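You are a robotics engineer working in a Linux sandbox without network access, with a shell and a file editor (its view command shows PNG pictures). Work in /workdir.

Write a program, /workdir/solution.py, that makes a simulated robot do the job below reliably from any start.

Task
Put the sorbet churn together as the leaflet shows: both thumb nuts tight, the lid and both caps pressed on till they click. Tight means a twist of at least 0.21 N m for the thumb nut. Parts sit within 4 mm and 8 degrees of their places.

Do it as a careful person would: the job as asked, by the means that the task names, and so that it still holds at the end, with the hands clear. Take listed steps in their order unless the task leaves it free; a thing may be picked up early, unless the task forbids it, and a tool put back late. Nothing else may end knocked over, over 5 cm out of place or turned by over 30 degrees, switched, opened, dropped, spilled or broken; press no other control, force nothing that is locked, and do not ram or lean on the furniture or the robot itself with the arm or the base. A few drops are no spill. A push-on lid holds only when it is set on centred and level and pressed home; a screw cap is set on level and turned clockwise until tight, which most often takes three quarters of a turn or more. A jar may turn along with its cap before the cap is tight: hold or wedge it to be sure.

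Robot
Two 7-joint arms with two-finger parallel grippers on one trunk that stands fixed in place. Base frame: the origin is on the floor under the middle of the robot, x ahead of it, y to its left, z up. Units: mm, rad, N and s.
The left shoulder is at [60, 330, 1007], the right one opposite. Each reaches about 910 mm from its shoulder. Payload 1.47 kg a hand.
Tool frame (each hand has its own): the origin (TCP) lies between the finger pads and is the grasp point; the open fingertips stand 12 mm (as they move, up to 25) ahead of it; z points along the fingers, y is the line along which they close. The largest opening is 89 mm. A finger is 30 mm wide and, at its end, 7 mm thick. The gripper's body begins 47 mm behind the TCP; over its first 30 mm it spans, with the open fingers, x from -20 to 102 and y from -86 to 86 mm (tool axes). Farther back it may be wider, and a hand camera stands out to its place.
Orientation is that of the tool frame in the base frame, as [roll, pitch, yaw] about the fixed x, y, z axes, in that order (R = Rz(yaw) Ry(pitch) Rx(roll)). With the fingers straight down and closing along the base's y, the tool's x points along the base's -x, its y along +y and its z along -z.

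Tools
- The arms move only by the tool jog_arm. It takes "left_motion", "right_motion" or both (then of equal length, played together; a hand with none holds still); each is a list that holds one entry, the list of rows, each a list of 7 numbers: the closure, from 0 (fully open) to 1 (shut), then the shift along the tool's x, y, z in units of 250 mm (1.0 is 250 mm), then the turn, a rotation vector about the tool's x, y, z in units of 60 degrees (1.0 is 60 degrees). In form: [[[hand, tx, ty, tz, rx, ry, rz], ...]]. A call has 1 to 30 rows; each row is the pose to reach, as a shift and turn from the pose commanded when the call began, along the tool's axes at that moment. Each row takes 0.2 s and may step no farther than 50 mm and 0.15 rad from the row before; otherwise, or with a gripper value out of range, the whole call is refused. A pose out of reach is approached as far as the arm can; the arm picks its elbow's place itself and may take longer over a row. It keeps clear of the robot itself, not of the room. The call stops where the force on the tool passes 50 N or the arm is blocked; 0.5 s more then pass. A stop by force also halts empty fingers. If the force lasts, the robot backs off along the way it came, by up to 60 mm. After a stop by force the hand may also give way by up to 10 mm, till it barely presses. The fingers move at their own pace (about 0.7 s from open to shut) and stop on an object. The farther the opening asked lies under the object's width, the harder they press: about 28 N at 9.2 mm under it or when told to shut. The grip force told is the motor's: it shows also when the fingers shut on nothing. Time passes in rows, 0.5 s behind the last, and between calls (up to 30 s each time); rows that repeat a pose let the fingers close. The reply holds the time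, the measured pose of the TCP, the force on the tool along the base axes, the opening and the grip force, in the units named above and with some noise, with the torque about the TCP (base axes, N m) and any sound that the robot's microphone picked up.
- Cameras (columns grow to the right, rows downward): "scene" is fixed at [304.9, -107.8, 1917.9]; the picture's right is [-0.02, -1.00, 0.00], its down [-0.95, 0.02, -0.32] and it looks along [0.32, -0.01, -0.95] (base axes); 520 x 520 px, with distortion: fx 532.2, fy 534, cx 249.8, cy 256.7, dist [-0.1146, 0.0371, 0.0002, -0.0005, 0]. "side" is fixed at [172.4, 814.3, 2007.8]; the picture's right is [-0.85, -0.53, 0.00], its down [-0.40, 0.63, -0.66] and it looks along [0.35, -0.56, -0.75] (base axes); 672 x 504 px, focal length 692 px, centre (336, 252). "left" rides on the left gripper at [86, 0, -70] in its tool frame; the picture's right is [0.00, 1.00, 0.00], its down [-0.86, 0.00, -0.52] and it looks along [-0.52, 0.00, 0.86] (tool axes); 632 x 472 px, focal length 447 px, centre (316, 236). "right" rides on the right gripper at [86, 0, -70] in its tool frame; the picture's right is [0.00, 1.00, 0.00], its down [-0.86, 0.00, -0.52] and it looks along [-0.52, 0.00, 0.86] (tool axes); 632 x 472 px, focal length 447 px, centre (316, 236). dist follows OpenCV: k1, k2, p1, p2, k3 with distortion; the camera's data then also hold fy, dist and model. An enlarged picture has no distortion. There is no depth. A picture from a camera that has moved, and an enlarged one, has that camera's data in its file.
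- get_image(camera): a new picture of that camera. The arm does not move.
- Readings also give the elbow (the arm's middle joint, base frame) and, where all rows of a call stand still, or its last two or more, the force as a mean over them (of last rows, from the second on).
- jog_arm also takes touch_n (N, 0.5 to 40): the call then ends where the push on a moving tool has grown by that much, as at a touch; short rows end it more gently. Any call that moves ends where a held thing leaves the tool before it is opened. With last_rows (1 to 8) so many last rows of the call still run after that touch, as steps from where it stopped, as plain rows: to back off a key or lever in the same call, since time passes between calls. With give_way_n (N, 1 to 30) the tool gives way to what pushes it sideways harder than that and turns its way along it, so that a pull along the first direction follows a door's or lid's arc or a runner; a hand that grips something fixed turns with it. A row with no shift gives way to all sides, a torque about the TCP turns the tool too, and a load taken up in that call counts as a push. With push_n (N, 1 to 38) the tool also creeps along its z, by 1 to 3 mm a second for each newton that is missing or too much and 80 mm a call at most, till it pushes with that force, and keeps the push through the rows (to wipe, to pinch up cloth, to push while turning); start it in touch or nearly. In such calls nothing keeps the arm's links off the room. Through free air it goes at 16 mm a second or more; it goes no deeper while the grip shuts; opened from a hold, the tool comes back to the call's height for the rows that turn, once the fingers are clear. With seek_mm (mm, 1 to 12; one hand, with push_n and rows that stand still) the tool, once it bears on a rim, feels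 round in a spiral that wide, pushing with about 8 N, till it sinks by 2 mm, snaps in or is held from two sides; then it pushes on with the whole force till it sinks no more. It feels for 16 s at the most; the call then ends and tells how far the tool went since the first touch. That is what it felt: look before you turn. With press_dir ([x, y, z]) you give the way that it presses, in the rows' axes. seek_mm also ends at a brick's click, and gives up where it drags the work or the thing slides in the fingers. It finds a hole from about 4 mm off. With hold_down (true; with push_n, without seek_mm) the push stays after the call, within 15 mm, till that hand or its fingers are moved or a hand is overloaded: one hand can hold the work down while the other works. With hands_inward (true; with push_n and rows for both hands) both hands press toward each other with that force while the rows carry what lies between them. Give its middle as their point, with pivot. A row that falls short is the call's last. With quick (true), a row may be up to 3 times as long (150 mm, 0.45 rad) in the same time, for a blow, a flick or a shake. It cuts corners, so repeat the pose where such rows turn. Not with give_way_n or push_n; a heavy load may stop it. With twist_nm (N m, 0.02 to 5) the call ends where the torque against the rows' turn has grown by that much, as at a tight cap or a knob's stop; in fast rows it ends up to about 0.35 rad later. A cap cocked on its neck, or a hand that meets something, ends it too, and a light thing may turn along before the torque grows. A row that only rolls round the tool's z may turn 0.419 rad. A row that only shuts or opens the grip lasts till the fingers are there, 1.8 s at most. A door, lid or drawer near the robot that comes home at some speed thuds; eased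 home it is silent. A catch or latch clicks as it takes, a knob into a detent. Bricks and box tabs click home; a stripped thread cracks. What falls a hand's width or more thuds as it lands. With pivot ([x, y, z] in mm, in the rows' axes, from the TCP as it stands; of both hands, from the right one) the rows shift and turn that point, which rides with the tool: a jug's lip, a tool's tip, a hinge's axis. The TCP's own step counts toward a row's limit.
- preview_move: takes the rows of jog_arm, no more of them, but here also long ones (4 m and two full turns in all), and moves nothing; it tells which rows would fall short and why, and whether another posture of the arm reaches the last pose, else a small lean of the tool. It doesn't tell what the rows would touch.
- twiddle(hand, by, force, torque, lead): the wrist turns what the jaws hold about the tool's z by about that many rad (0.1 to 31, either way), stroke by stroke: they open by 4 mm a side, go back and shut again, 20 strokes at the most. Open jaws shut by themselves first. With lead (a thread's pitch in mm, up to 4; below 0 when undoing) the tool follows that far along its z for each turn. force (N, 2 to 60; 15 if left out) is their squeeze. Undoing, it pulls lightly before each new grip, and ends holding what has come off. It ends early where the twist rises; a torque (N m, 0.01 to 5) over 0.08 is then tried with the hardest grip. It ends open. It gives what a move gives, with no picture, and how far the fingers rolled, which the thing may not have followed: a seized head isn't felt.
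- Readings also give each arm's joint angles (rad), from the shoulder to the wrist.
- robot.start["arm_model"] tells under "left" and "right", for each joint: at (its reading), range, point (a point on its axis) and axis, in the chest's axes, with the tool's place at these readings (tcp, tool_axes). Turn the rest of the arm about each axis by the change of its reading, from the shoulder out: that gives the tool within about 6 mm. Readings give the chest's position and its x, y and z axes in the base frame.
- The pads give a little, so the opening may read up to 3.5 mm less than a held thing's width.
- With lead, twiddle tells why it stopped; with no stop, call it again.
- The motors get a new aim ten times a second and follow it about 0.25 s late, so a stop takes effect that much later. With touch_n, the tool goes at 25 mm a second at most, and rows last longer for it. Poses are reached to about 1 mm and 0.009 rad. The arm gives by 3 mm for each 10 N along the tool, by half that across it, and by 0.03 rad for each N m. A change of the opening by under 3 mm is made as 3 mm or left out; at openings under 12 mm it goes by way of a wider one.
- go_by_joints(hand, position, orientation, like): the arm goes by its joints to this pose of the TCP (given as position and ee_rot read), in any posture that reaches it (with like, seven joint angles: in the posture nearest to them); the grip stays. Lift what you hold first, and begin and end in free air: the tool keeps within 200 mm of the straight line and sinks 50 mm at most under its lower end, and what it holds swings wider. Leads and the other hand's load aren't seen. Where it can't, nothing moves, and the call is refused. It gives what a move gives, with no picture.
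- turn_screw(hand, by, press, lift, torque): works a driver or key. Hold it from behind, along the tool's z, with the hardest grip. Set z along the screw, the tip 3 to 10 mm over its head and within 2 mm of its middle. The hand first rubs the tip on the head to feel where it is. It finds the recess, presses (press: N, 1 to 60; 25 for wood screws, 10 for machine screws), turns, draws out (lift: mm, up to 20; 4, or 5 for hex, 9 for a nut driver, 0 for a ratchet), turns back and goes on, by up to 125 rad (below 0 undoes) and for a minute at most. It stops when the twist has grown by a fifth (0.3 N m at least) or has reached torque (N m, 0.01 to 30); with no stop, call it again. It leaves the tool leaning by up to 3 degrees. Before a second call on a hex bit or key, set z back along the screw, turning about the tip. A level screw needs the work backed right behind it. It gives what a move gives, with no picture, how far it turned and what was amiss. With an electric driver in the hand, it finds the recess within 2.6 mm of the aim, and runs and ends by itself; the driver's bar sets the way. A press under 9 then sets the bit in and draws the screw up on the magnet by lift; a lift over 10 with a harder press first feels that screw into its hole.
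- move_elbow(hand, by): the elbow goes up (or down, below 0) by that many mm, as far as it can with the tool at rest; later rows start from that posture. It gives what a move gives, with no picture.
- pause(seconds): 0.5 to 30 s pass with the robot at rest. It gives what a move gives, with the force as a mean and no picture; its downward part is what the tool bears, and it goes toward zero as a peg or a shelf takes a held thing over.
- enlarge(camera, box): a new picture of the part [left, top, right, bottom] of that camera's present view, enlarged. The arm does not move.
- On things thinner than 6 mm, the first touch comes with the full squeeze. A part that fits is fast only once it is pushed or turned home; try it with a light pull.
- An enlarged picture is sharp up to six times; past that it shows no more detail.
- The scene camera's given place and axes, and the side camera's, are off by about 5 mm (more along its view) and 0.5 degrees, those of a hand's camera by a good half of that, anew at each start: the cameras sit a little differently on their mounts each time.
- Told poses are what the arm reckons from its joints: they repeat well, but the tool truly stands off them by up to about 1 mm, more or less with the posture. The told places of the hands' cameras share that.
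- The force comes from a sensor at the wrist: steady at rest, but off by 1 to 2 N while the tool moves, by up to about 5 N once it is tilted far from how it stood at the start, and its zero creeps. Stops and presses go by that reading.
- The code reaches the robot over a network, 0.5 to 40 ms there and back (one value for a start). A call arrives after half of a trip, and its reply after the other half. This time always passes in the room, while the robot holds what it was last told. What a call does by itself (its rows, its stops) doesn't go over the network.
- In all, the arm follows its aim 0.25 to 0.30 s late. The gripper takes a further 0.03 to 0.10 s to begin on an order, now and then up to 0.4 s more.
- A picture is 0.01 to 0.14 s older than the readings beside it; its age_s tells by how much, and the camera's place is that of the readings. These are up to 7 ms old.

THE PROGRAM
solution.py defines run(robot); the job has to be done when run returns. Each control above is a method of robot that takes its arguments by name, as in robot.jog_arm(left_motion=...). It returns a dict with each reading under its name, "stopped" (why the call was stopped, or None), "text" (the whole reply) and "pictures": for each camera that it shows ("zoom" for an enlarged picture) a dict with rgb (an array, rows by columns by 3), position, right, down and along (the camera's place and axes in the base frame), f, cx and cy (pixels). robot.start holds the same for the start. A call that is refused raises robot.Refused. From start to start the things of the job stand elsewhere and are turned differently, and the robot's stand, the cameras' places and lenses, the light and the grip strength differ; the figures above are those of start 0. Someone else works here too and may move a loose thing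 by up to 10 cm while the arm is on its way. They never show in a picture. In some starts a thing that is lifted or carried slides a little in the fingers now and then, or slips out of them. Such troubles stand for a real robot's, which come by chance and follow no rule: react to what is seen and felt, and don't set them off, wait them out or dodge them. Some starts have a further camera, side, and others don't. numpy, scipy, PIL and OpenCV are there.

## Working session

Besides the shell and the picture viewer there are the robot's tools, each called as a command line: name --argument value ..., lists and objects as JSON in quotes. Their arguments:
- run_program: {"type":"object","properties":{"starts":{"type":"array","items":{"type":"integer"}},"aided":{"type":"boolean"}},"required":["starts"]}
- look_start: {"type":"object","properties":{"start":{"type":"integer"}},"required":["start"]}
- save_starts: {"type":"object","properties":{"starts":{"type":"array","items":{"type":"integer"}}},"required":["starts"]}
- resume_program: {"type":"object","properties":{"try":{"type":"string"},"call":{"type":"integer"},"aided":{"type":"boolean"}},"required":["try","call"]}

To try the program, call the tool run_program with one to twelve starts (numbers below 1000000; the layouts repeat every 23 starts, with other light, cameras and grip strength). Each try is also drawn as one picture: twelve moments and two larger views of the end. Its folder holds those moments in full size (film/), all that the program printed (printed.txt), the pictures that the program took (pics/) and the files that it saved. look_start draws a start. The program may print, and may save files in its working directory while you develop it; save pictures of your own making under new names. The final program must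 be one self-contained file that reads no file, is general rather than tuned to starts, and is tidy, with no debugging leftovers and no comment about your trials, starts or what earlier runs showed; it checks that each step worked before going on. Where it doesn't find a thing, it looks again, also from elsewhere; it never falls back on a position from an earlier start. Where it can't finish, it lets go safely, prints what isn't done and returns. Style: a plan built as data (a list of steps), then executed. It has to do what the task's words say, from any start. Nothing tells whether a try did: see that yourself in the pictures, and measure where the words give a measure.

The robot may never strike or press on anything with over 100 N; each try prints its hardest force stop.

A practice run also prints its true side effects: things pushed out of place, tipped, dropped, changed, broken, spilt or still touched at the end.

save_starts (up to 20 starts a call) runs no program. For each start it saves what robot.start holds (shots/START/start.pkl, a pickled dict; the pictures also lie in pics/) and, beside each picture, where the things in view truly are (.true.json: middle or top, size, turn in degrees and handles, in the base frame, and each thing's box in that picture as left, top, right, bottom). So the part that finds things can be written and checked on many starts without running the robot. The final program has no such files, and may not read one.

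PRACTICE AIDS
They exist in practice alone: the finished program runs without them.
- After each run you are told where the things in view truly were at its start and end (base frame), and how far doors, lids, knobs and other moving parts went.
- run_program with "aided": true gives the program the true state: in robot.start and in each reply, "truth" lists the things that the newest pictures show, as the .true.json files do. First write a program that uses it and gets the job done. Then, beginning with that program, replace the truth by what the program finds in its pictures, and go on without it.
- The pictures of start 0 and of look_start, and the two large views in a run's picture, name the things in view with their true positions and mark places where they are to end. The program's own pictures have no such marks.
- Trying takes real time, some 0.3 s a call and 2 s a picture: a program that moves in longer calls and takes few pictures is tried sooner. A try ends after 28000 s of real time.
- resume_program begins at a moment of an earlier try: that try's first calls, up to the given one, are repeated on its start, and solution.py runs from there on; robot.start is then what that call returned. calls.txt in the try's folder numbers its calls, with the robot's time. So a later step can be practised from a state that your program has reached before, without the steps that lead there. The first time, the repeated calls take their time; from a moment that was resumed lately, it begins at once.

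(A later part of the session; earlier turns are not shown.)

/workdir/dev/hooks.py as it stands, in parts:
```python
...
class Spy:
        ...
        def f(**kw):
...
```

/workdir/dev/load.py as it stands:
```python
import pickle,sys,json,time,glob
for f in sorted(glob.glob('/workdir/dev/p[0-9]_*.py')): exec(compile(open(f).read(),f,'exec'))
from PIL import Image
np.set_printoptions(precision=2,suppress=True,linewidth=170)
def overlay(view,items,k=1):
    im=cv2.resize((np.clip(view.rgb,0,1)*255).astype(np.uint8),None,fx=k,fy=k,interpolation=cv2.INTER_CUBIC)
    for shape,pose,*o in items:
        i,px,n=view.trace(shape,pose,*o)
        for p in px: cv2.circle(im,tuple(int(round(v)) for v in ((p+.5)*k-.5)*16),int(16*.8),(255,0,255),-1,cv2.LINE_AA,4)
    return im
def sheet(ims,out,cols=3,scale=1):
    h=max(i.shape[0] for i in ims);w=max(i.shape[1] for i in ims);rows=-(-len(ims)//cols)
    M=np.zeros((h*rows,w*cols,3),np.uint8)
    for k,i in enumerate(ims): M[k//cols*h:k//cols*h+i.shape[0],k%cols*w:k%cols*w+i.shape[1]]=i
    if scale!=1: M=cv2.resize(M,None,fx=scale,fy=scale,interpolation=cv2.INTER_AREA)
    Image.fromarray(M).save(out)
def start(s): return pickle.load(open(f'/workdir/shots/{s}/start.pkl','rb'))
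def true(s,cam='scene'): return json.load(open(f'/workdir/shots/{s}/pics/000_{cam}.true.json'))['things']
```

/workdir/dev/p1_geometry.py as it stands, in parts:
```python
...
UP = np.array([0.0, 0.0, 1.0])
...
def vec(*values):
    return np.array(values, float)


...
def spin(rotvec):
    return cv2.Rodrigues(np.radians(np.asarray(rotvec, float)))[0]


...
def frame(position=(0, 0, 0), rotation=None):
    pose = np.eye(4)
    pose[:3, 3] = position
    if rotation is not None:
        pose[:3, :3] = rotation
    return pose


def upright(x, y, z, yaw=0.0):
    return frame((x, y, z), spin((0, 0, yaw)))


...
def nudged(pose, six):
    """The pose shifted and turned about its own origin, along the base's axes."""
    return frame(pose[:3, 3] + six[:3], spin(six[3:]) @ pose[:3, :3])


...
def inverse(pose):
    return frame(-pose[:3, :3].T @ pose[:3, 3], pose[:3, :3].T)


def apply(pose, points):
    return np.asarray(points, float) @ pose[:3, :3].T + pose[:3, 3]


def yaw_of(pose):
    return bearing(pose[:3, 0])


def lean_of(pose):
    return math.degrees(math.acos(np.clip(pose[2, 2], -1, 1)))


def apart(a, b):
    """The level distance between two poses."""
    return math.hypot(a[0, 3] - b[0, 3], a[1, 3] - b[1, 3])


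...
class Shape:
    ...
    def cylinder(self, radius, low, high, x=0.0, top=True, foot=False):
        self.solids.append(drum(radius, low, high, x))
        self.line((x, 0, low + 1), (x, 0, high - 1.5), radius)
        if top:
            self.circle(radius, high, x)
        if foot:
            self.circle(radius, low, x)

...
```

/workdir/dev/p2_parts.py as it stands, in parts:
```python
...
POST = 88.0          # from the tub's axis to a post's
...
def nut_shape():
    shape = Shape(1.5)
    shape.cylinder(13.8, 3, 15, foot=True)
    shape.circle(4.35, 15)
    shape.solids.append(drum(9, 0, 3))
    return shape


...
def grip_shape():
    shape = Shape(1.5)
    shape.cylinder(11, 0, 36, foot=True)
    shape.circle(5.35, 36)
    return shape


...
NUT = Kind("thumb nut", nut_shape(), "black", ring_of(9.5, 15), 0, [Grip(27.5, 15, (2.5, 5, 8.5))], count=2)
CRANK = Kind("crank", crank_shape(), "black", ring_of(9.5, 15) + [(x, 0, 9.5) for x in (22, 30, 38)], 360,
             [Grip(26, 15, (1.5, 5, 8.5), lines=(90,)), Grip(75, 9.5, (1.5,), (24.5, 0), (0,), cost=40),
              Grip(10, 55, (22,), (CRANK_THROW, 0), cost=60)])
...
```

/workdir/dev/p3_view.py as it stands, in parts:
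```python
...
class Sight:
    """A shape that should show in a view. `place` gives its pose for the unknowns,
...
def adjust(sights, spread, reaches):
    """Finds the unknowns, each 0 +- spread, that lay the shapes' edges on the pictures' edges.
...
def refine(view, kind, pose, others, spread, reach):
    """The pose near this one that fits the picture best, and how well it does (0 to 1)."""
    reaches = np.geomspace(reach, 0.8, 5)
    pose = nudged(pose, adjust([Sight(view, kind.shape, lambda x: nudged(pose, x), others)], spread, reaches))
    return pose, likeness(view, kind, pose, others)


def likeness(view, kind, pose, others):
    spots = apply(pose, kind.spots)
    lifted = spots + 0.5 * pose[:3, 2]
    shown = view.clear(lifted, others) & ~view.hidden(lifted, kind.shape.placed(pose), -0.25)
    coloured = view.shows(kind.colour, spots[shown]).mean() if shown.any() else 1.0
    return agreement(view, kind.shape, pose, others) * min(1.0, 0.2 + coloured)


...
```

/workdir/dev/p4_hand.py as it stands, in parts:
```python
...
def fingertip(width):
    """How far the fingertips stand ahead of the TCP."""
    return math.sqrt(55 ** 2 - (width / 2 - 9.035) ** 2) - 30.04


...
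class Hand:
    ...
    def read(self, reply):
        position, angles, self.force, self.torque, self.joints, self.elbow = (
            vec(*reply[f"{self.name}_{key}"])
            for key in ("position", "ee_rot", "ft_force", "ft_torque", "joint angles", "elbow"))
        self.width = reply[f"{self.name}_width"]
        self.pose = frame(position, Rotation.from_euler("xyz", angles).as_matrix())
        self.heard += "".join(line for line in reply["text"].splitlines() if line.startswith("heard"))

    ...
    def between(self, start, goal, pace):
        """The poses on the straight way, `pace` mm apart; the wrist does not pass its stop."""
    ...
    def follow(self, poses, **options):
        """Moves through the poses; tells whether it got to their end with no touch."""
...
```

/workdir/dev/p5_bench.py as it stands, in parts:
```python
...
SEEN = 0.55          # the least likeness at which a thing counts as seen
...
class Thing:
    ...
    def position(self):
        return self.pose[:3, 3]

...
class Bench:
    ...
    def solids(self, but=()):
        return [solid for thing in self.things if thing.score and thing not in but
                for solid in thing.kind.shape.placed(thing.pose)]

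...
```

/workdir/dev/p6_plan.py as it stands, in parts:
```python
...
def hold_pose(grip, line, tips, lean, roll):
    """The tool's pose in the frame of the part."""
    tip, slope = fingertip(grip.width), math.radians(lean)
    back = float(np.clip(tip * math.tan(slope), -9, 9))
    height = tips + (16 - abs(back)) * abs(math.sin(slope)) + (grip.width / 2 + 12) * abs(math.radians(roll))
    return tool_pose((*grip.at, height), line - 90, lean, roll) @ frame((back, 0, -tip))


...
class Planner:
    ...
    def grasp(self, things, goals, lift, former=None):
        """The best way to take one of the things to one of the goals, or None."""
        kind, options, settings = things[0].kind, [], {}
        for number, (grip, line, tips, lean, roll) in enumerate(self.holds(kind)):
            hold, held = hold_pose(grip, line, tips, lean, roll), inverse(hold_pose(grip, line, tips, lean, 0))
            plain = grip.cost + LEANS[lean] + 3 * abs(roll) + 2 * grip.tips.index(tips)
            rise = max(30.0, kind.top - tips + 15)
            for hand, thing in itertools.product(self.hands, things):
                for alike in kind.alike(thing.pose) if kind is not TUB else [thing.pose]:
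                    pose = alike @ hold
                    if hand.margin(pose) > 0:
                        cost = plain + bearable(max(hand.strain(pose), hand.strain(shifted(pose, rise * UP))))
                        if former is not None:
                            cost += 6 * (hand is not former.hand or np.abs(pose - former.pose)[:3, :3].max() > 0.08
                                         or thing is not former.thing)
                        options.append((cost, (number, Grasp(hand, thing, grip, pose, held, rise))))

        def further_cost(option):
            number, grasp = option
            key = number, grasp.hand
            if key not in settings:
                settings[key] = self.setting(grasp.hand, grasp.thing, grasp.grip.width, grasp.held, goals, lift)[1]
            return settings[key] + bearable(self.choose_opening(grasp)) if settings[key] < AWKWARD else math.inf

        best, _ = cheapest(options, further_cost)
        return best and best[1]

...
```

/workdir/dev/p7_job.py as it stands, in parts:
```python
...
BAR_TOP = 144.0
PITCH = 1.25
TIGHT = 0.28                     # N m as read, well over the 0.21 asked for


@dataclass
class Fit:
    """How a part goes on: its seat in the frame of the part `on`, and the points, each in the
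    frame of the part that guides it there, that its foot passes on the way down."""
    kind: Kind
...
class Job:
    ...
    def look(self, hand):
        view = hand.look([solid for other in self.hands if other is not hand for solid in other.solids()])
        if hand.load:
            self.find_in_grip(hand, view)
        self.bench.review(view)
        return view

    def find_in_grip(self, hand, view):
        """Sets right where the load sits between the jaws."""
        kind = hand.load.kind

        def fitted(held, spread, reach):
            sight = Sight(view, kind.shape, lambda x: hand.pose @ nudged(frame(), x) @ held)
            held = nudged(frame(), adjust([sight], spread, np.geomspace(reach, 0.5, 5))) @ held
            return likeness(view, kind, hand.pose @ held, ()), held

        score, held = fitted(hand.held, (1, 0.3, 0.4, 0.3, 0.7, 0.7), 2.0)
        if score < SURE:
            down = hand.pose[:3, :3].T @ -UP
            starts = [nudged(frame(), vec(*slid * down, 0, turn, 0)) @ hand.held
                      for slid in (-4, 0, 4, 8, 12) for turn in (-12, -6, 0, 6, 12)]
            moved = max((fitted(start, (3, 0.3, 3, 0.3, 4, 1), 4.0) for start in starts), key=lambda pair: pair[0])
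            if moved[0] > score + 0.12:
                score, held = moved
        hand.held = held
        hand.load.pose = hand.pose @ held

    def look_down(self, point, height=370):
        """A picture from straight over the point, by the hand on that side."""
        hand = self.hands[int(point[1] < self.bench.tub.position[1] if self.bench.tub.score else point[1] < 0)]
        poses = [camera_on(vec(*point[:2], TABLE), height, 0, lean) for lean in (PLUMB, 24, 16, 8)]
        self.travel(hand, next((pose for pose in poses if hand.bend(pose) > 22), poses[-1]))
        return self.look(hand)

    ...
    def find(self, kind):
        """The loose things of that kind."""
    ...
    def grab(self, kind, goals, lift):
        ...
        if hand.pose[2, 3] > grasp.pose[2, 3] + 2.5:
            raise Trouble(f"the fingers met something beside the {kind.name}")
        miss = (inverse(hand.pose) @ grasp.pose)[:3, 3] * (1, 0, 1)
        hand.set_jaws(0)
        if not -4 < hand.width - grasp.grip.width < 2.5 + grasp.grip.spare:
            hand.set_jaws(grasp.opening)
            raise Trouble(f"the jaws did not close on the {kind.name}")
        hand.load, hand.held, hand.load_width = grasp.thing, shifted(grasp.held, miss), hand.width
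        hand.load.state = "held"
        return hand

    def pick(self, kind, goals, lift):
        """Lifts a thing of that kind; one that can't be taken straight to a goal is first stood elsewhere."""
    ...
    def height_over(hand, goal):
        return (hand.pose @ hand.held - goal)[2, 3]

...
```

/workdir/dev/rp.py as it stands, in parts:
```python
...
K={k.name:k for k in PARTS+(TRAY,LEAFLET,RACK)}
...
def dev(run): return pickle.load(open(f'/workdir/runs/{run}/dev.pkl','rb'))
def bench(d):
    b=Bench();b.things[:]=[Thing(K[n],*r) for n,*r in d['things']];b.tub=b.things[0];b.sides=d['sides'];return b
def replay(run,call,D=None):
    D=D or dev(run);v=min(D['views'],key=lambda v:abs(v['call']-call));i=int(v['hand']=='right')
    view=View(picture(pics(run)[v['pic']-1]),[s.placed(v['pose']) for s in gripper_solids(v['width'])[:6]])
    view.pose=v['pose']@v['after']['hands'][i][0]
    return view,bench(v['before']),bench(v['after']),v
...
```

```bash
cd /workdir/dev; sed -n 330,560p p7_job.py; cat hooks.py build.sh
```

```text
            view = self.look(hand)
            if not self.bench.tub.score:
                self.bench.seek(view, TUB)
                continue
            for guide in dict.fromkeys([guide for guide, _ in fit.gates] + [fit.on]):
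                if guide is not TUB:
                    self.bench.refit(view, self.bench.fitted(guide), guide.play, 2.0, 0.4)
            before, seat = seat, min(self.seats(fit), key=lambda pose: np.abs(gap_to(pose, seat)).max())
            if np.abs(gap_to(seat, before)).max() < 8:
                return seat
        raise Trouble("the tub is seen somewhere else each time")

    def insert(self, hand, fit, seat):
        """Brings the load down through the gates to its seat; tells whether it got there."""
        gates = self.gates(fit, seat)
        axis, tool = seat[:3, 2], inverse(hand.held)
        hand.reset()
        hand.heard = ""
        hand.go(shifted(gates[0] @ tool, max(12.0, self.height_over(hand, gates[0]) - 3) * UP), 10)
        idle = hand.force
        hand.descend(gates[0] @ tool, (8, 4))
        for gate in gates:
            if self.height_over(hand, gate) > 0.5 and not self.sink(hand, nudged(gate @ tool, hand.trim), gate, idle):
                return False
        beyond = shifted(hand.aim, -(self.height_over(hand, seat) + 4) * axis)
        if not self.sink(hand, beyond, seat, idle, 5.0 if fit.click else 2.5):
            return False
        for newtons in (12, 18, 24) if fit.click else ():
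            hand.press(newtons)
            if "snap" in hand.heard:
                break
        hand.relieve(idle)
        return "snap" in hand.heard or not fit.click

    @staticmethod
    def height_over(hand, goal):
        return (hand.pose @ hand.held - goal)[2, 3]

    def sink(self, hand, aim, goal, idle, slack=1.5):
        """Lowers the tool toward its aim, easing the load past edges; tells whether it reached the goal."""
        hand.follow(hand.between(hand.aim, aim, 2.0), touch_n=5)
        for search in ({}, {}, {"seek_mm": 3}):
            before = self.height_over(hand, goal)
            if before < slack or "snap" in hand.heard:
                return True
            hand.press(8, **search)
            hand.relieve(idle)
            if slack < self.height_over(hand, goal) < before - 1:
                hand.shift((aim - hand.pose)[2, 3] * goal[:3, 2], 2.0, touch_n=5)
        return self.height_over(hand, goal) < slack

    def check_fitted(self, hand, part, seat):
        """Makes sure by sight that the part has stayed in its seat."""
        for look in (lambda: self.look(hand), lambda: self.look_down(part.position + (20, 0, 0), 400)):
            if self.bench.refit(look(), part, part.kind.play, 3.0, 0.4):
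                return
        part.state, part.score = "loose", 0.0
        raise Trouble(f"the {part.kind.name} is not in its seat")

    # Nuts

    def nut_for(self, hand):
        post = post_of(self.bench.tub.pose, hand)
        return min((part for part in self.bench.churn() if part.kind is NUT), key=lambda nut: apart(nut.pose, frame(post)))

    def straddle(self, hand, headings, lean, gap, alone=True):
        """Lowers the open jaws round the nut on that hand's side; gives the nut's height over the bar."""
        def tool(heading):
            return upright(*nut.position, heading + 90) @ hold_pose(NUT.grips[0], 0, 5.5, lean, 0)

        self.find(TUB)
        nut = self.nut_for(hand)
        heading = min(headings, key=lambda heading: hand.strain(tool(heading)) + headings.index(heading))
        self.travel(hand, shifted(tool(heading), 40 * UP), alone)
        hand.set_jaws(NUT.grips[0].width + 2 * gap)
        view = self.look(hand)
        if not self.bench.tub.score:
            raise Trouble("the tub is not where it was")
        post = post_of(self.bench.tub.pose, hand)
        finds = [refine(view, NUT, frame(post + height * UP), self.bench.solids([nut]), (0.4, 0.4, 2, 1, 1, 0.01), 2.5)
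                 for height in BAR_TOP + np.arange(0, 13, 3)]
        pose, score = max(finds, key=lambda find: find[1])
        if score < 0.45:
            raise Trouble("the thumb nut is not on its post")
        nut.pose = frame((*post[:2], pose[2, 3]))
        hand.reset()
        hand.descend(tool(heading), (30, 22, 0))
        if hand.pose[2, 3] > tool(heading)[2, 3] + 3:
            raise Trouble("the fingers met the thumb nut")
        return pose[2, 3] - post[2] - BAR_TOP

    def run_nut_down(self, side):
        """Spins a nut down its stud until it bears on the bar."""
        hand, bore = self.hands[side], False
        for _ in range(7):
            height = self.straddle(hand, [hand.azimuth(self.nut_for(hand).pose)], 0, 5)
            if bore and height < 1.5:
                return
            reply = hand.call("twiddle", hand=hand.name, by=20.0, force=8.0, torque=0.07, lead=PITCH)
            bore = "twist" in reply["text"]
            hand.opening = hand.width
            hand.reset()
            hand.set_jaws(NUT.grips[0].width + 10)
            hand.shift(40 * UP, 15)
            hand.unwind()
        raise Trouble("the thumb nut does not run down")

    def twist(self, hand):
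        """Turns the nut between the open jaws clockwise; tells whether it then bore the torque that is wanted."""
        start, firm = hand.aim, 0
        idle = np.mean([hand.call("pause", seconds=0.5)[f"{hand.name}_ft_torque"][2] for _ in range(4)])
        hand.set_jaws(0)
        for _ in range(24):
            hand.follow([nudged(hand.aim, vec(0, 0, 0, 0, 0, -4))])
            firm += hand.torque[2] - idle > TIGHT
            if firm == 3:
                break
        hand.set_jaws(NUT.grips[0].width + 10)
        hand.go(start)
        return firm == 3

    def tighten_nut(self, side):
        """Turns a nut tight while the other hand's open jaws keep the tub from turning along."""
        hand, helper = self.hands[side], self.hands[1 - side]
        outward = bearing(post_of(self.bench.tub.pose, helper) - self.bench.tub.position)
        self.straddle(helper, [outward + turn for turn in (0, 15, -15, 30, -30, 45, -45)], -10, 2)
        self.straddle(hand, [hand.azimuth(self.nut_for(hand).pose) + 40], 0, 5, alone=False)
        if not any(self.twist(hand) for _ in range(3)):
            raise Trouble("the thumb nut does not get tight")
        for either in self.hands:
            either.shift(40 * UP, 15)

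    # Trouble

    def recover(self):
        """Brings the hands back to rest, empty."""
        for hand in self.hands:
            hand.reset()
            if hand.load and hand.width < hand.load_width - 5:
                hand.load.state, hand.load.score, hand.load = "loose", 0.0, None
            if hand.load is self.bench.tub:
                self.release(hand, "loose")
            elif hand.load:
                self.set_down(hand)
            elif not hand.resting:
                hand.set_jaws(hand.width + 4)
        for hand in self.hands:
            self.park(hand)
        for thing in self.bench.known():
            thing.rough = thing.state == "loose"

    def finish(self):
        for hand in self.hands:
            self.park(hand)


def pack_fit(yaw):
    x, y, _ = SLOT * toward(yaw)
    return Fit(PACK, TUB, (x, y, 14), [(TUB, (x, y, 87))], (yaw + 90,))


def nut_fit(x):
    return Fit(NUT, TUB, (x, 0, 151.7), [(TUB, (x, 0, 159))])


OVER_PADDLE = PADDLE, (0, 0, 156)
OVER_PIN = CRANK, (CRANK_THROW, 0, 59)

PLAN = [
    ("find the things", Job.find_all),
    ("calibrate the hand cameras", Job.calibrate_cameras),
    ("look at the parts", Job.survey),
    ("draw the tub within reach", Job.draw_tub),
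    ("check the hand cameras", Job.calibrate_cameras),
    ("canister into the tub", Job.fit_part, Fit(CANISTER, TUB, (0, 0, 14), [(TUB, (0, 0, 87))])),
    *((f"freezer pack {number} into its slot", Job.fit_part, pack_fit(yaw))
      for number, yaw in enumerate((45, 315, 135, 225), 1)),
    ("paddle into the canister", Job.fit_part, Fit(PADDLE, TUB, (0, 0, 18), [(CANISTER, (0, 0, 103))])),
    ("lid pressed on", Job.fit_part,
     Fit(LID, TUB, (0, 0, 108), [OVER_PADDLE, (PADDLE, (0, 0, 141)), (CANISTER, (0, 0, 103))],
         aside=(-58, 0), click=True)),
    ("cross bar over the posts", Job.fit_part,
     Fit(BAR, TUB, (0, 0, 132), [OVER_PADDLE, (PADDLE, (0, 0, 142)), (TUB, (0, 0, 158))], aside=(0, 32))),
    ("left thumb nut onto its stud", Job.fit_part, nut_fit(POST)),
    ("left thumb nut run down", Job.run_nut_down, 0),
    ("right thumb nut onto its stud", Job.fit_part, nut_fit(-POST)),
    ("right thumb nut run down", Job.run_nut_down, 1),
    ("right thumb nut tight", Job.tighten_nut, 1),
    ("left thumb nut tight", Job.tighten_nut, 0),
    ("crank onto the paddle", Job.fit_part,
     Fit(CRANK, PADDLE, (0, 0, 128.5), [OVER_PADDLE, (PADDLE, (0, 0, 145.5))], (0, 180), aside=(0, 28))),
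    ("red cap pressed onto the hub", Job.fit_part, Fit(HUB_CAP, TUB, (0, 0, 162), [OVER_PADDLE], click=True)),
    ("wooden grip onto the pin", Job.fit_part, Fit(HANDLE, CRANK, (CRANK_THROW, 0, 9.5), [OVER_PIN])),
    ("green cap pressed onto the pin", Job.fit_part,
     Fit(GRIP_CAP, CRANK, (CRANK_THROW, 0, 46.3), [OVER_PIN], click=True)),
    ("hands clear", Job.finish),
]


def attempt(job, name, action, *arguments, tries=4):
    """Carries out one step, anew after each trouble; tells whether it is done."""
    for _ in range(tries):
        try:
            action(job, *arguments)
            return True
        except Trouble as trouble:
            print(f"{name}: {trouble}")
        try:
            job.recover()
        except Trouble as trouble:
            print(f"while backing off: {trouble}")
    return False


def run(robot):
    job = Job(robot)
    for number, step in enumerate(PLAN):
        if not attempt(job, *step):
            print("Not done:", "; ".join(name for name, *_ in PLAN[number:]))
            return
    print("The churn is put together.")


# ---- dev hooks (never part of the final program)
import pickle, time, traceback, copy
np.set_printoptions(precision=1,suppress=True,linewidth=200)
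LOG=open('log.txt','w');NOW=[0.0,0,0];TRUTH=[[]];GF=[0];VIEWS=[];T0=time.time()
NAMES={'tub':'churn tub','canister':'steel canister','paddle':'churn paddle','lid':'canister lid','tray':'baking tray'}
def log(*a): print(f'{NOW[0]:5.0f} #{NOW[1]}',*a,file=LOG,flush=True)
def terr(kind,pose):
    tt=[x for x in TRUTH[0] if x['name']==NAMES.get(kind.name,kind.name)]
    if not tt: return ''
    c=apply(pose,(24.5 if kind is CRANK else 0,0,kind.top/2))
    x=min(tt,key=lambda x:np.linalg.norm(c-x['centre']))
    return f"err{c-x['centre']}"+(f" yaw{wrap(yaw_of(pose)-x['yaw'],kind.period):.1f}" if kind.period else '')+(f" T{x['tilt']}" if x['tilt'] else '')
class Spy:
    def __init__(s,robot): s.robot=robot;s.start=robot.start;s.Refused=robot.Refused
    def __getattr__(s,name):
        def f(**kw):
            r=getattr(s.robot,name)(**kw);NOW[1]+=1;NOW[2]+=name=='get_image';NOW[0]=r.get('time_s',NOW[0])
            GF[0]=max(r.get('left_grasp_force',0),r.get('right_grasp_force',0))
            if r.get('pictures') and 'truth' in r: TRUTH[0]=r['truth']
            ex=' | '.join(l for l in r['text'].split('\n') if l and not l.startswith(('left_','right_','time_s','chest','left joints','right joints','hardest','stops so')) and 'as was asked' not in l)
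            if r.get('stopped') and 'as was asked' in r['stopped']:
                n='left' if 'left_motion' in kw else 'right';log('      touch',np.array(r[n+'_position']),np.array(r[n+'_ft_force']))
            if ex and name!='get_image': log('      <',name,ex[:330])
            return r
        return f
def wrapm(cls,name,after):
    old=getattr(cls,name)
    def new(self,*a,**k):
        t=time.process_time();r=old(self,*a,**k);after(self,r,time.process_time()-t,*a,**k);return r
    setattr(cls,name,new)
def hp(p): return f'{p[:3,3]} h{yaw_of(p):.0f} t{math.degrees(math.asin(p[2,0])):.0f}'
def things(b,only=lambda t:True): return ' '.join(f"{t.kind.name[-5:]}:{t.score:.2f}{'r'*t.rough}"+(terr(t.kind,t.pose)[3:] if t.score else '') for t in b.things if t.kind is not RACK and only(t))
wrapm(Planner,'grasp',lambda s,r,dt,*a,**k:log('   plan',f'{dt:.1f}s',r and f"{r.hand.name} {hp(r.pose)} open{r.opening:.0f} at{vec(*r.grip.at)} margin{r.hand.margin(r.pose):.0f} berth{s.berth(r.pose,r.opening,[r.thing]):.1f} score{r.thing.score:.2f} {terr(r.thing.kind,r.thing.pose)}"))
wrapm(Planner,'tub_spot',lambda s,r,dt:log('   spot',f'{dt:.1f}s',hp(s.bench.tub.pose),'->',r is not None and (hp(r),round(s.post_strain(r),1))))
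wrapm(Job,'find_all',lambda s,r,dt:log('   ',f'{dt:.0f}s',things(s.bench),s.bench.sides))
wrapm(Job,'survey',lambda s,r,dt:dt>.3 and log('   ',f'{dt:.0f}s',things(s.bench)))
wrapm(Job,'calibrate_cameras',lambda s,r,dt:log('   ',[gap_to(h.lens,LENS) for h in s.hands],things(s.bench,lambda t:t.kind is TUB)))
wrapm(Job,'grab',lambda s,r,dt,*a:r and log('   grabbed w',r.width,'f',r.force,GF[0]))
wrapm(Job,'straddle',lambda s,r,dt,h,*a,**k:log('   straddle',h.name,f'height {r:.1f}',hp(h.pose),h.force,terr(NUT,s.nut_for(h).pose)))
def nuts(job,h):
    r=job.robot.robot.get_image(camera=h.name);NOW[1]+=1;NOW[2]+=1
    return [(t['name'][-3:],t['yaw']) for t in r.get('truth',[]) if t['name'] in ('thumb nut','churn tub')]
wrapm(Job,'twist',lambda s,r,dt,h:(log(f'      TWIST {r}',' '.join(TQ),TRUTH[0] and nuts(s,h)),TQ.clear()))
TQ=[];import sys
wrapm(Hand,'follow',lambda s,r,dt,p,**k:sys._getframe(2).f_code.co_name=='twist' and TQ.append(f'{s.torque[2]*100:.0f}/{s.width:.0f}'))
wrapm(Job,'sink',lambda s,r,dt,h,aim,goal,idle,*a:log('   sink',r,'off',(h.pose@h.held-goal)[:3,3],'f',h.force-idle))
wrapm(Job,'insert',lambda s,r,dt,h,fit,seat:log('   insert',r,'off',(h.pose@h.held-seat)[:3,3],hp(h.pose),'w',h.width))
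wrapm(Hand,'press',lambda s,r,dt,n,**k:log('      press',n,k,s.pose[:3,3],s.force))
wrapm(Bench,'seek',lambda s,r,dt,v,kind,rough=False:NOW[0]>40 and log('      seek',f'{dt:.0f}s',things(s,lambda t:t.kind is kind)))
_refit=Bench.refit
def refit(s,view,thing,spread,reach,least=SEEN):
    before=thing.pose;pose,score=refine(view,thing.kind,thing.pose,s.solids([thing]),spread,reach);r=_refit(s,view,thing,spread,reach,least)
    if thing.state=='fitted' or (thing is s.tub and (not r or np.abs(gap_to(pose,before)).max()>1)): log('      refit',thing.kind.name,f'{score:.2f}','by',gap_to(pose,before),terr(thing.kind,pose))
    return r
Bench.refit=refit
_fig=Job.find_in_grip
def fig(s,hand,view):
    b=hand.held;_fig(s,hand,view);k=hand.load.kind
    log('   in grip',f'{likeness(view,k,hand.load.pose,()):.2f}','by',gap_to(hand.held,b),terr(k,hand.load.pose))
Job.find_in_grip=fig
_look=Job.look
def look(s,hand):
    known=s.bench.known();state=snapshot(s);view=_look(s,hand)
    lost=[t.kind.name for t in known if not t.score]
    if lost: log('      LOST',lost)
    VIEWS.append(dict(call=NOW[1],pic=NOW[2],hand=hand.name,pose=hand.pose,width=hand.width,before=state,after=snapshot(s),truth=TRUTH[0]))
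    return view
Job.look=look
def snapshot(job):
    return dict(things=[(t.kind.name,t.pose,t.score,t.state,t.rough) for t in job.bench.things],sides=job.bench.sides,at=job.calibrated_at,
      hands=[(h.lens,h.opening,h.resting,job.bench.things.index(h.load) if h.load else None,h.held,h.load_width) for h in job.hands])
def restore(job,d):
    K={k.name:k for k in PARTS+(TRAY,LEAFLET,RACK)};b=job.bench
    b.things[:]=[Thing(K[n],*r) for n,*r in d['things']];b.tub=b.things[0];b.sides=d['sides'];job.calibrated_at=d['at']
    for h,(h.lens,h.opening,h.resting,i,h.held,h.load_width) in zip(job.hands,d['hands']): h.load=None if i is None else b.things[i]
STATES={};_attempt=attempt
def attempt(job,name,action,*a,**k):
    STATES[NOW[1]]=(name,snapshot(job));log(name.upper(),f'(real {time.time()-T0:.0f}s cpu {time.process_time():.0f})');return _attempt(job,name,getattr(Job,action.__name__),*a,**k)
_init=Trouble.__init__
def init(s,*a): _init(s,*a);log('   TROUBLE',*a)
Trouble.__init__=init
_run=run
RESUME=globals().get('RESUME')
def run(robot):
    try:
        if RESUME:
            name,d=pickle.load(open(f'/workdir/runs/{RESUME[0]}/dev.pkl','rb'))['states'][RESUME[1]] if isinstance(RESUME,tuple) else pickle.loads(RESUME)
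            NOW[1]=CALL0;job=Job.__new__(Job);robot.start.setdefault('pictures',{}).update(scene=None);job.__init__(Spy(robot));restore(job,d)
            for step in PLAN[[p[0] for p in PLAN].index(name):]:
                if not attempt(job,*step): print('Not done',step[0]);break
        else: _run(Spy(robot))
    finally:
        log('END',f'(real {time.time()-T0:.0f}s cpu {time.process_time():.0f})');pickle.dump(dict(views=VIEWS,states=STATES),open('dev.pkl','wb'))
#!/bin/bash
# build.sh [hook files...]: the source parts, then any dev files
cd /workdir/dev; cat p[0-9]_*.py "$@" > ../solution.py; python3 -m py_compile ../solution.py && wc -l ../solution.py
```

```bash
cd /workdir/dev; cat rp.py; ls ../runs | tail -20
```

```text
exec(open('/workdir/dev/load.py').read())
import os
K={k.name:k for k in PARTS+(TRAY,LEAFLET,RACK)}
def pics(run): return [f for f in sorted(glob.glob(f'/workdir/runs/{run}/pics/*.png'),key=lambda f:int(os.path.basename(f).split('_')[0])) if not os.path.basename(f).startswith('000')]
def picture(f):
    d=json.load(open(f[:-4]+'.json'));d['rgb']=np.array(Image.open(f).convert('RGB'));return d
def dev(run): return pickle.load(open(f'/workdir/runs/{run}/dev.pkl','rb'))
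def bench(d):
    b=Bench();b.things[:]=[Thing(K[n],*r) for n,*r in d['things']];b.tub=b.things[0];b.sides=d['sides'];return b
def replay(run,call,D=None):
    D=D or dev(run);v=min(D['views'],key=lambda v:abs(v['call']-call));i=int(v['hand']=='right')
    view=View(picture(pics(run)[v['pic']-1]),[s.placed(v['pose']) for s in gripper_solids(v['width'])[:6]])
    view.pose=v['pose']@v['after']['hands'][i][0]
    return view,bench(v['before']),bench(v['after']),v
def show(view,b,k=1): return overlay(view,[(t.kind.shape,t.pose,b.solids([t])) for t in b.things if t.score and t.kind is not RACK],k)
016_start18
016_start2
016_start7
017_start14
018_start0
018_start14
019_start0
019_start11
019_start15
019_start18
019_start19
019_start2
019_start3
019_start5
019_start7
019_start9
020_start0
020_start18
020_start5
020_start9
```

```bash
cd /workdir/dev; cat load.py; cat > t.py <<'EOF'
exec(open('/workdir/dev/rp.py').read())
np.set_printoptions(precision=1,suppress=True,linewidth=200)
NAMES={'tub':'churn tub','canister':'steel canister','paddle':'churn paddle','lid':'canister lid','tray':'baking tray'}
for run in sorted(glob.glob('/workdir/runs/0[12][890]_start*')):
    run=os.path.basename(run)
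    try: D=dev(run)
    except Exception as e: continue
    out=[]
    for v in D['views']:
        i=int(v['hand']=='right');h=v['before']['hands'][i]
        if h[3] is None: continue
        name=v['before']['things'][h[3]][0];kind=K[name];pose=v['pose']@h[4]
        tt=[x for x in v['truth'] if x['name']==NAMES.get(name,name)]
        if not tt: continue
        c=apply(pose,(24.5 if kind is CRANK else 0,0,kind.top/2))
        x=min(tt,key=lambda x:np.linalg.norm(c-x['centre']))
        d=(x['centre']-c)@spin((0,0,yaw_of(v['pose'])))
        if np.linalg.norm(d)>2.0 or x['tilt']>1.5: out.append(f"  #{v['call']} {name[-6:]} d{d} T{x['tilt']} L{lean_of(pose):.0f} w{v['width']-h[5]:.1f}")
    print(run,len(out));print('\n'.join(out[:14]))
EOF
python3 t.py
```

```text
import pickle,sys,json,time,glob
for f in sorted(glob.glob('/workdir/dev/p[0-9]_*.py')): exec(compile(open(f).read(),f,'exec'))
from PIL import Image
np.set_printoptions(precision=2,suppress=True,linewidth=170)
def overlay(view,items,k=1):
    im=cv2.resize((np.clip(view.rgb,0,1)*255).astype(np.uint8),None,fx=k,fy=k,interpolation=cv2.INTER_CUBIC)
    for shape,pose,*o in items:
        i,px,n=view.trace(shape,pose,*o)
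        for p in px: cv2.circle(im,tuple(int(round(v)) for v in ((p+.5)*k-.5)*16),int(16*.8),(255,0,255),-1,cv2.LINE_AA,4)
    return im
def sheet(ims,out,cols=3,scale=1):
    h=max(i.shape[0] for i in ims);w=max(i.shape[1] for i in ims);rows=-(-len(ims)//cols)
    M=np.zeros((h*rows,w*cols,3),np.uint8)
    for k,i in enumerate(ims): M[k//cols*h:k//cols*h+i.shape[0],k%cols*w:k%cols*w+i.shape[1]]=i
    if scale!=1: M=cv2.resize(M,None,fx=scale,fy=scale,interpolation=cv2.INTER_AREA)
    Image.fromarray(M).save(out)
def start(s): return pickle.load(open(f'/workdir/shots/{s}/start.pkl','rb'))
def true(s,cam='scene'): return json.load(open(f'/workdir/shots/{s}/pics/000_{cam}.true.json'))['things']
018_start0 0

018_start14 0

019_start0 0

019_start11 1
  #291 ss bar d[ 1.7 -0.3 -1.3] T4 L0 w0.0
019_start15 0

019_start18 0

019_start19 0

019_start2 0

019_start3 0

019_start5 0

019_start7 0

019_start9 0

020_start0 5
  #189 r pack d[ 1.2 -0.2 -2.5] T0 L0 w-0.3
  #214 r pack d[ 0.8  0.  -2.6] T1 L0 w-0.3
  #267 r pack d[ 1.1  0.2 -3.6] T0 L0 w-0.3
  #399 ss bar d[ 0.8  0.1 -1.6] T3 L0 w0.0
  #581 mb nut d[ 1.  -1.2 -0.8] T177 L0 w-1.4
020_start18 4
  #372 ss bar d[-1.2 -0.5 -2. ] T4 L0 w0.0
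  #408 mb nut d[-0.4 -0.1  1. ] T2 L0 w0.0
  #688 n grip d[-1.3 -0.  -2.1] T0 L0 w0.0
  #717 ip cap d[-0.4 -0.6  0.4] T2 L1 w0.0
020_start5 1
  #334 ss bar d[-0.3  0.2 -1.4] T3 L0 w0.0
020_start9 3
  #347 ss bar d[ 0.8 -1.4 -2.7] T7 L0 w0.0
  #506 mb nut d[0.5 2.2 0.5] T1 L0 w0.0
  #760 ip cap d[ 0.7  0.  -2.1] T2 L1 w0.0
```

```bash
cd /workdir/runs; grep -n -A14 "FREEZER PACK [1-3]" 020_start0/log.txt | grep -v "refit\|seek" | cut -c1-170 | head -50; grep "in grip" 018_start0/log.txt | cut -c1-120 | head
```

```text
39:  300 #135 FREEZER PACK 1 INTO ITS SLOT (real 612s cpu 143)
40-  300 #135    plan 1.0s right [ 634.8 -459.6  848.3] h-94 t30 open58 at[0. 0.] margin139 berth10.0 score0.87 err[-0.4  0.5 -0.5] yaw0.2
41-  313 #142    plan 0.8s right [ 635.2 -459.8  848.2] h-94 t30 open58 at[0. 0.] margin137 berth10.0 score1.00 err[-0.1  0.3 -0.6] yaw-0.3
42-  320 #146    plan 0.7s right [ 635.2 -459.6  848.3] h-94 t30 open58 at[0. 0.] margin137 berth10.0 score1.00 err[-0.1  0.5 -0.4] yaw-0.3
43-  328 #151    grabbed w 44.1 f [-0.6  0.9  2.5] 27.8
44-  346 #158    in grip 1.00 by [ 0.5  0.   0.3  0.   0.4 -0.1] err[ 0.2 -0.5  0.4] yaw-0.3
45-  352 #162    sink True off [ 0.3 -0.7  0.7] f [-0.4  0.   0. ]
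46-  361 #164       touch [573.  -79.  859.3] [-0.1  0.2  0.5]
47-  361 #164    sink True off [ 0.3 -0.2  0.5] f [-0.3 -0.1  0.9]
48-  361 #164    insert True off [ 0.3 -0.2  0.5] [573.  -79.  859.3] h133 t29 w 44.1
50:  364 #168 FREEZER PACK 2 INTO ITS SLOT (real 701s cpu 149)
51-  364 #168    plan 0.3s right [ 646.7 -318.7  850.2] h86 t12 open58 at[0. 0.] margin133 berth10.0 score0.80 err[ 1.7 -4.7 -0.5] yaw0.4
52-  372 #174    plan 0.4s right [ 645.6 -314.3  850.2] h86 t12 open58 at[0. 0.] margin135 berth10.0 score1.00 err[ 0.6 -0.3 -0.6] yaw0.0
53-  380 #178    plan 0.4s right [ 645.2 -314.9  850.1] h86 t12 open58 at[0. 0.] margin135 berth10.0 score0.97 err[ 0.2 -0.9 -0.7] yaw0.3
54-  388 #183    grabbed w 44.1 f [-0.2  0.8  0.5] 27.9
55-  397 #189    in grip 0.71 by [ 1.7 -0.1  0.4  0.   0.4 -0. ] err[-0.   0.3  2.5] yaw1.9
56-  402 #193    sink True off [ 0.2 -0.4 -0.4] f [-0.2  0.1  0.4]
57-  411 #195       touch [648.5 -79.7 863.3] [-0.4  0.5  1.3]
58-  413 #196       press 8 {} [648.7 -79.8 863.2] [-3.2 -1.   8. ]
59-  417 #200       press 8 {} [648.2 -79.3 863.5] [-0.7 -0.2  6.2]
60-  437 #204       < jog_arm the right tool went since the first touch: [0.7, -0.2, 0.0]
62-  440 #208    sink False off [ 0.5 -0.1  2.8] f [-0.9  2.3  1.5]
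63-  440 #208    insert False off [ 0.5 -0.1  2.8] [648.  -80.1 863.4] h43 t12 w 43.8
64-  450 #214    in grip 0.87 by [ 1.  -0.1  2.8 -0.1  1.4  0.3] err[-0.3 -0.3 -0. ] yaw1.1 T1
--
71:  469 #224 FREEZER PACK 3 INTO ITS SLOT (real 878s cpu 155)
72-  469 #224    plan 0.2s right [ 638.6 -414.6  850.2] h-95 t12 open58 at[0. 0.] margin134 berth10.0 score0.71 err[-0.4 -0.6 -0.6] yaw-1.1
73-  480 #230    plan 0.2s right [ 638.1 -413.8  850.2] h-95 t12 open58 at[0. 0.] margin135 berth10.0 score1.00 err[-0.9  0.2 -0.6] yaw-0.6
74-  487 #234    plan 0.2s right [ 638.4 -413.   850.2] h-95 t12 open58 at[0. 0.] margin134 berth10.0 score0.95 err[-0.6  1.  -0.6] yaw-0.7
75-  495 #239    grabbed w 44.1 f [-0.5  0.3  0. ] 28.1
76-  509 #245    in grip 1.00 by [-0.5 -0.2  0.3  0.1  0.2 -0.1] err[-0.2 -0.7 -0.5] yaw-0.5
77-  514 #249    sink True off [-0.4  0.3 -0.2] f [0.  0.4 0.3]
78-  522 #251       touch [ 566.3 -151.4  864.4] [-0.6  0.9  0.5]
79-  524 #252       press 8 {} [ 566.4 -151.5  864.3] [-2.3 -0.2  6.9]
80-  529 #257       press 8 {} [ 566.  -151.5  864.2] [-3.   0.1  7.8]
81-  547 #260       < jog_arm the right tool went since the first touch: [-3.7, -1.3, -0.2]
83-  550 #263    sink False off [-3.3 -0.8  4. ] f [2.6 2.4 1.5]
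84-  550 #263    insert False off [-3.3 -0.8  4. ] [ 562.5 -152.4  864.3] h44 t12 w 43.8
85-  556 #267    in grip 0.93 by [ 0.  -0.3  5.1  0.   1.2  0.7] err[-0.8 -0.7 -1.4] yaw1.0
```

```bash
cd /workdir/dev; cp -r /workdir/dev /workdir/dev_bak4; python3 - <<'EOF'
import re
def sub(f,a,b,n=1):
    s=open(f).read();assert s.count(a)>=1,(f,a);assert n!=1 or s.count(a)==1,(f,a,s.count(a));open(f,'w').write(s.replace(a,b))
sub('p2_parts.py','shape.cylinder(13.8, 3, 15, foot=True)','shape.cylinder(13.6, 3, 15, foot=True)')
sub('p2_parts.py','shape.cylinder(11, 0, 36, foot=True)','shape.cylinder(10.8, 0, 36, foot=True)')
sub('p6_plan.py','hold, held = hold_pose(grip, line, tips, lean, roll), inverse(hold_pose(grip, line, tips, lean, 0))',
 'hold = hold_pose(grip, line, tips, lean, roll)\n            held = inverse(hold)')
s=open('p7_job.py').read()
a=s.index('    def find_in_grip(');b=s.index('    def look_down(')
s=s[:a]+'''    def find_in_grip(self, hand, view, spread=CARRIED):
        """Sets right where the load sits between the jaws; it may have slid down or swung in them."""
        kind, others = hand.load.kind, self.bench.solids([hand.load])
        pinch = upright(*apply(hand.pose, (0, 0, fingertip(hand.width) - 6)), yaw_of(hand.pose))

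        def fitted(slid, swung, spread):
            start = nudged(frame(), vec(0, 0, -slid, 0, swung, 0)) @ inverse(pinch) @ hand.pose @ hand.held
            sight = Sight(view, kind.shape, lambda x: pinch @ nudged(frame(), x) @ start, others)
            pose = sight.place(adjust([sight], spread, np.geomspace(3, 0.5, 5)))
            return likeness(view, kind, pose, others) - 0.003 * (slid + abs(swung)), pose

        finds = [fitted(0, 0, spread)]
        if finds[0][0] < 0.85:
            finds += [fitted(slid, 0, spread) for slid in (4, 8, 12)]
        score, pose = max(finds, key=lambda find: find[0])
        if score < SEEN:
            swung = max((fitted(slid, swung, SWUNG) for slid in (0, 5, 10) for swung in range(-24, 25, 8)),
                        key=lambda find: find[0])
            score, pose = swung if swung[0] > score + 0.15 else (score, pose)
        if score > 0.3:
            hand.held = inverse(hand.pose) @ pose
        hand.load.pose = hand.pose @ hand.held

'''+s[b:]
s=s.replace('''TIGHT = 0.28                     # N m as read, well over the 0.21 asked for
''','''TIGHT = 0.28                     # N m as read, well over the 0.21 asked for

# How far a load may be off in the jaws: ahead, aside and up, and turned about these lines
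GRIPPED = (1.5, 0.3, 0.08, 0.3, 0.3, 1.5)
CARRIED = (0.08, 0.1, 3, 0.3, 0.7, 0.5)
SWUNG = (1.5, 0.2, 3, 0.3, 4, 1)
''')
s=s.replace('''        hand.load.state = "held"
        return hand
''','''        hand.load.state = "held"
        self.find_in_grip(hand, hand.look(), GRIPPED)
        return hand
''')
s=s.replace('''        hand.follow(hand.between(hand.aim, aim, 2.0), touch_n=5)
        for search''','''        hand.follow(hand.between(hand.aim, aim, 2.0), touch_n=5)
        if self.height_over(hand, goal) >= slack:
            self.find_in_grip(hand, hand.look())
        for search''')
open('p7_job.py','w').write(s)
EOF
cat > t.py <<'EOF'
exec(open('/workdir/dev/rp.py').read())
np.set_printoptions(precision=1,suppress=True,linewidth=200)
import collections
res=collections.defaultdict(list)
for run in sorted(glob.glob('/workdir/runs/0[12][890]_start*')):
    run=os.path.basename(run)
    try: D=dev(run)
    except Exception as e: continue
    n=0
    for v in D['views']:
        i=int(v['hand']=='right');h=v['before']['hands'][i]
        if h[3] is not None or abs(v['pose'][2,2])<0.98: continue
        b=bench(v['after']);nuts=[t for t in b.things if t.kind is NUT and t.state=='fitted']
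        if not nuts: continue
        nut=min(nuts,key=lambda t:apart(t.pose,v['pose']))
        if apart(nut.pose,v['pose'])>12 or not 45<v['pose'][2,3]-nut.position[2]<75: continue
        tt=[x for x in v['truth'] if x['name']=='thumb nut']
        if not tt: continue
        x=min(tt,key=lambda x:np.linalg.norm(nut.position-x['centre']))
        if x['tilt']>10 or n>7: continue
        n+=1
        view,_,b,v=replay(run,v['call'],D);nut=min((t for t in b.things if t.kind is NUT),key=lambda t:apart(t.pose,v['pose']))
        post=min(apply(b.tub.pose,[(POST,0,0),(-POST,0,0)]),key=lambda p:np.linalg.norm(p[:2]-nut.position[:2]))
        for lat in (0.15,0.4,1.0,2.0):
            finds=[refine(view,NUT,frame(post+hh*UP),b.solids([nut]),(lat,lat,2,1,1,.01),2.5) for hh in BAR_TOP+np.arange(0,13,3)]
            p,sc=max(finds,key=lambda f:f[1]);e=apply(p,(0,0,7.5))-x['centre']
            res[lat].append([np.hypot(*e[:2]),e[2],sc,np.hypot(*(post[:2]-x['centre'][:2]))])
for k,r in res.items():
    r=np.array(r);print(k,len(r),'lat',np.percentile(r[:,0],[50,90,100]),'z',np.percentile(r[:,1],[0,10,50,90,100]),'score*10',10*np.percentile(r[:,2],[0,10,50]),'post',np.percentile(r[:,3],[50,90,100]))
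EOF
python3 t.py
```

```text
0.15 44 lat [0.7 1.5 2.5] z [-1.2 -0.7  0.1  1.2  2.9] score*10 [3.4 6.9 8.2] post [0.6 1.6 2.7]
0.4 44 lat [0.7 1.4 2.1] z [-1.2 -0.7  0.   0.8  2.4] score*10 [7.1 7.4 8.2] post [0.6 1.6 2.7]
1.0 44 lat [0.8 1.4 1.9] z [-1.7 -1.  -0.3  0.9  1.6] score*10 [7.3 7.6 8.4] post [0.6 1.6 2.7]
2.0 44 lat [0.9 1.2 1.6] z [-2.  -1.4 -0.4  0.6  1.9] score*10 [7.3 7.6 8.4] post [0.6 1.6 2.7]
```

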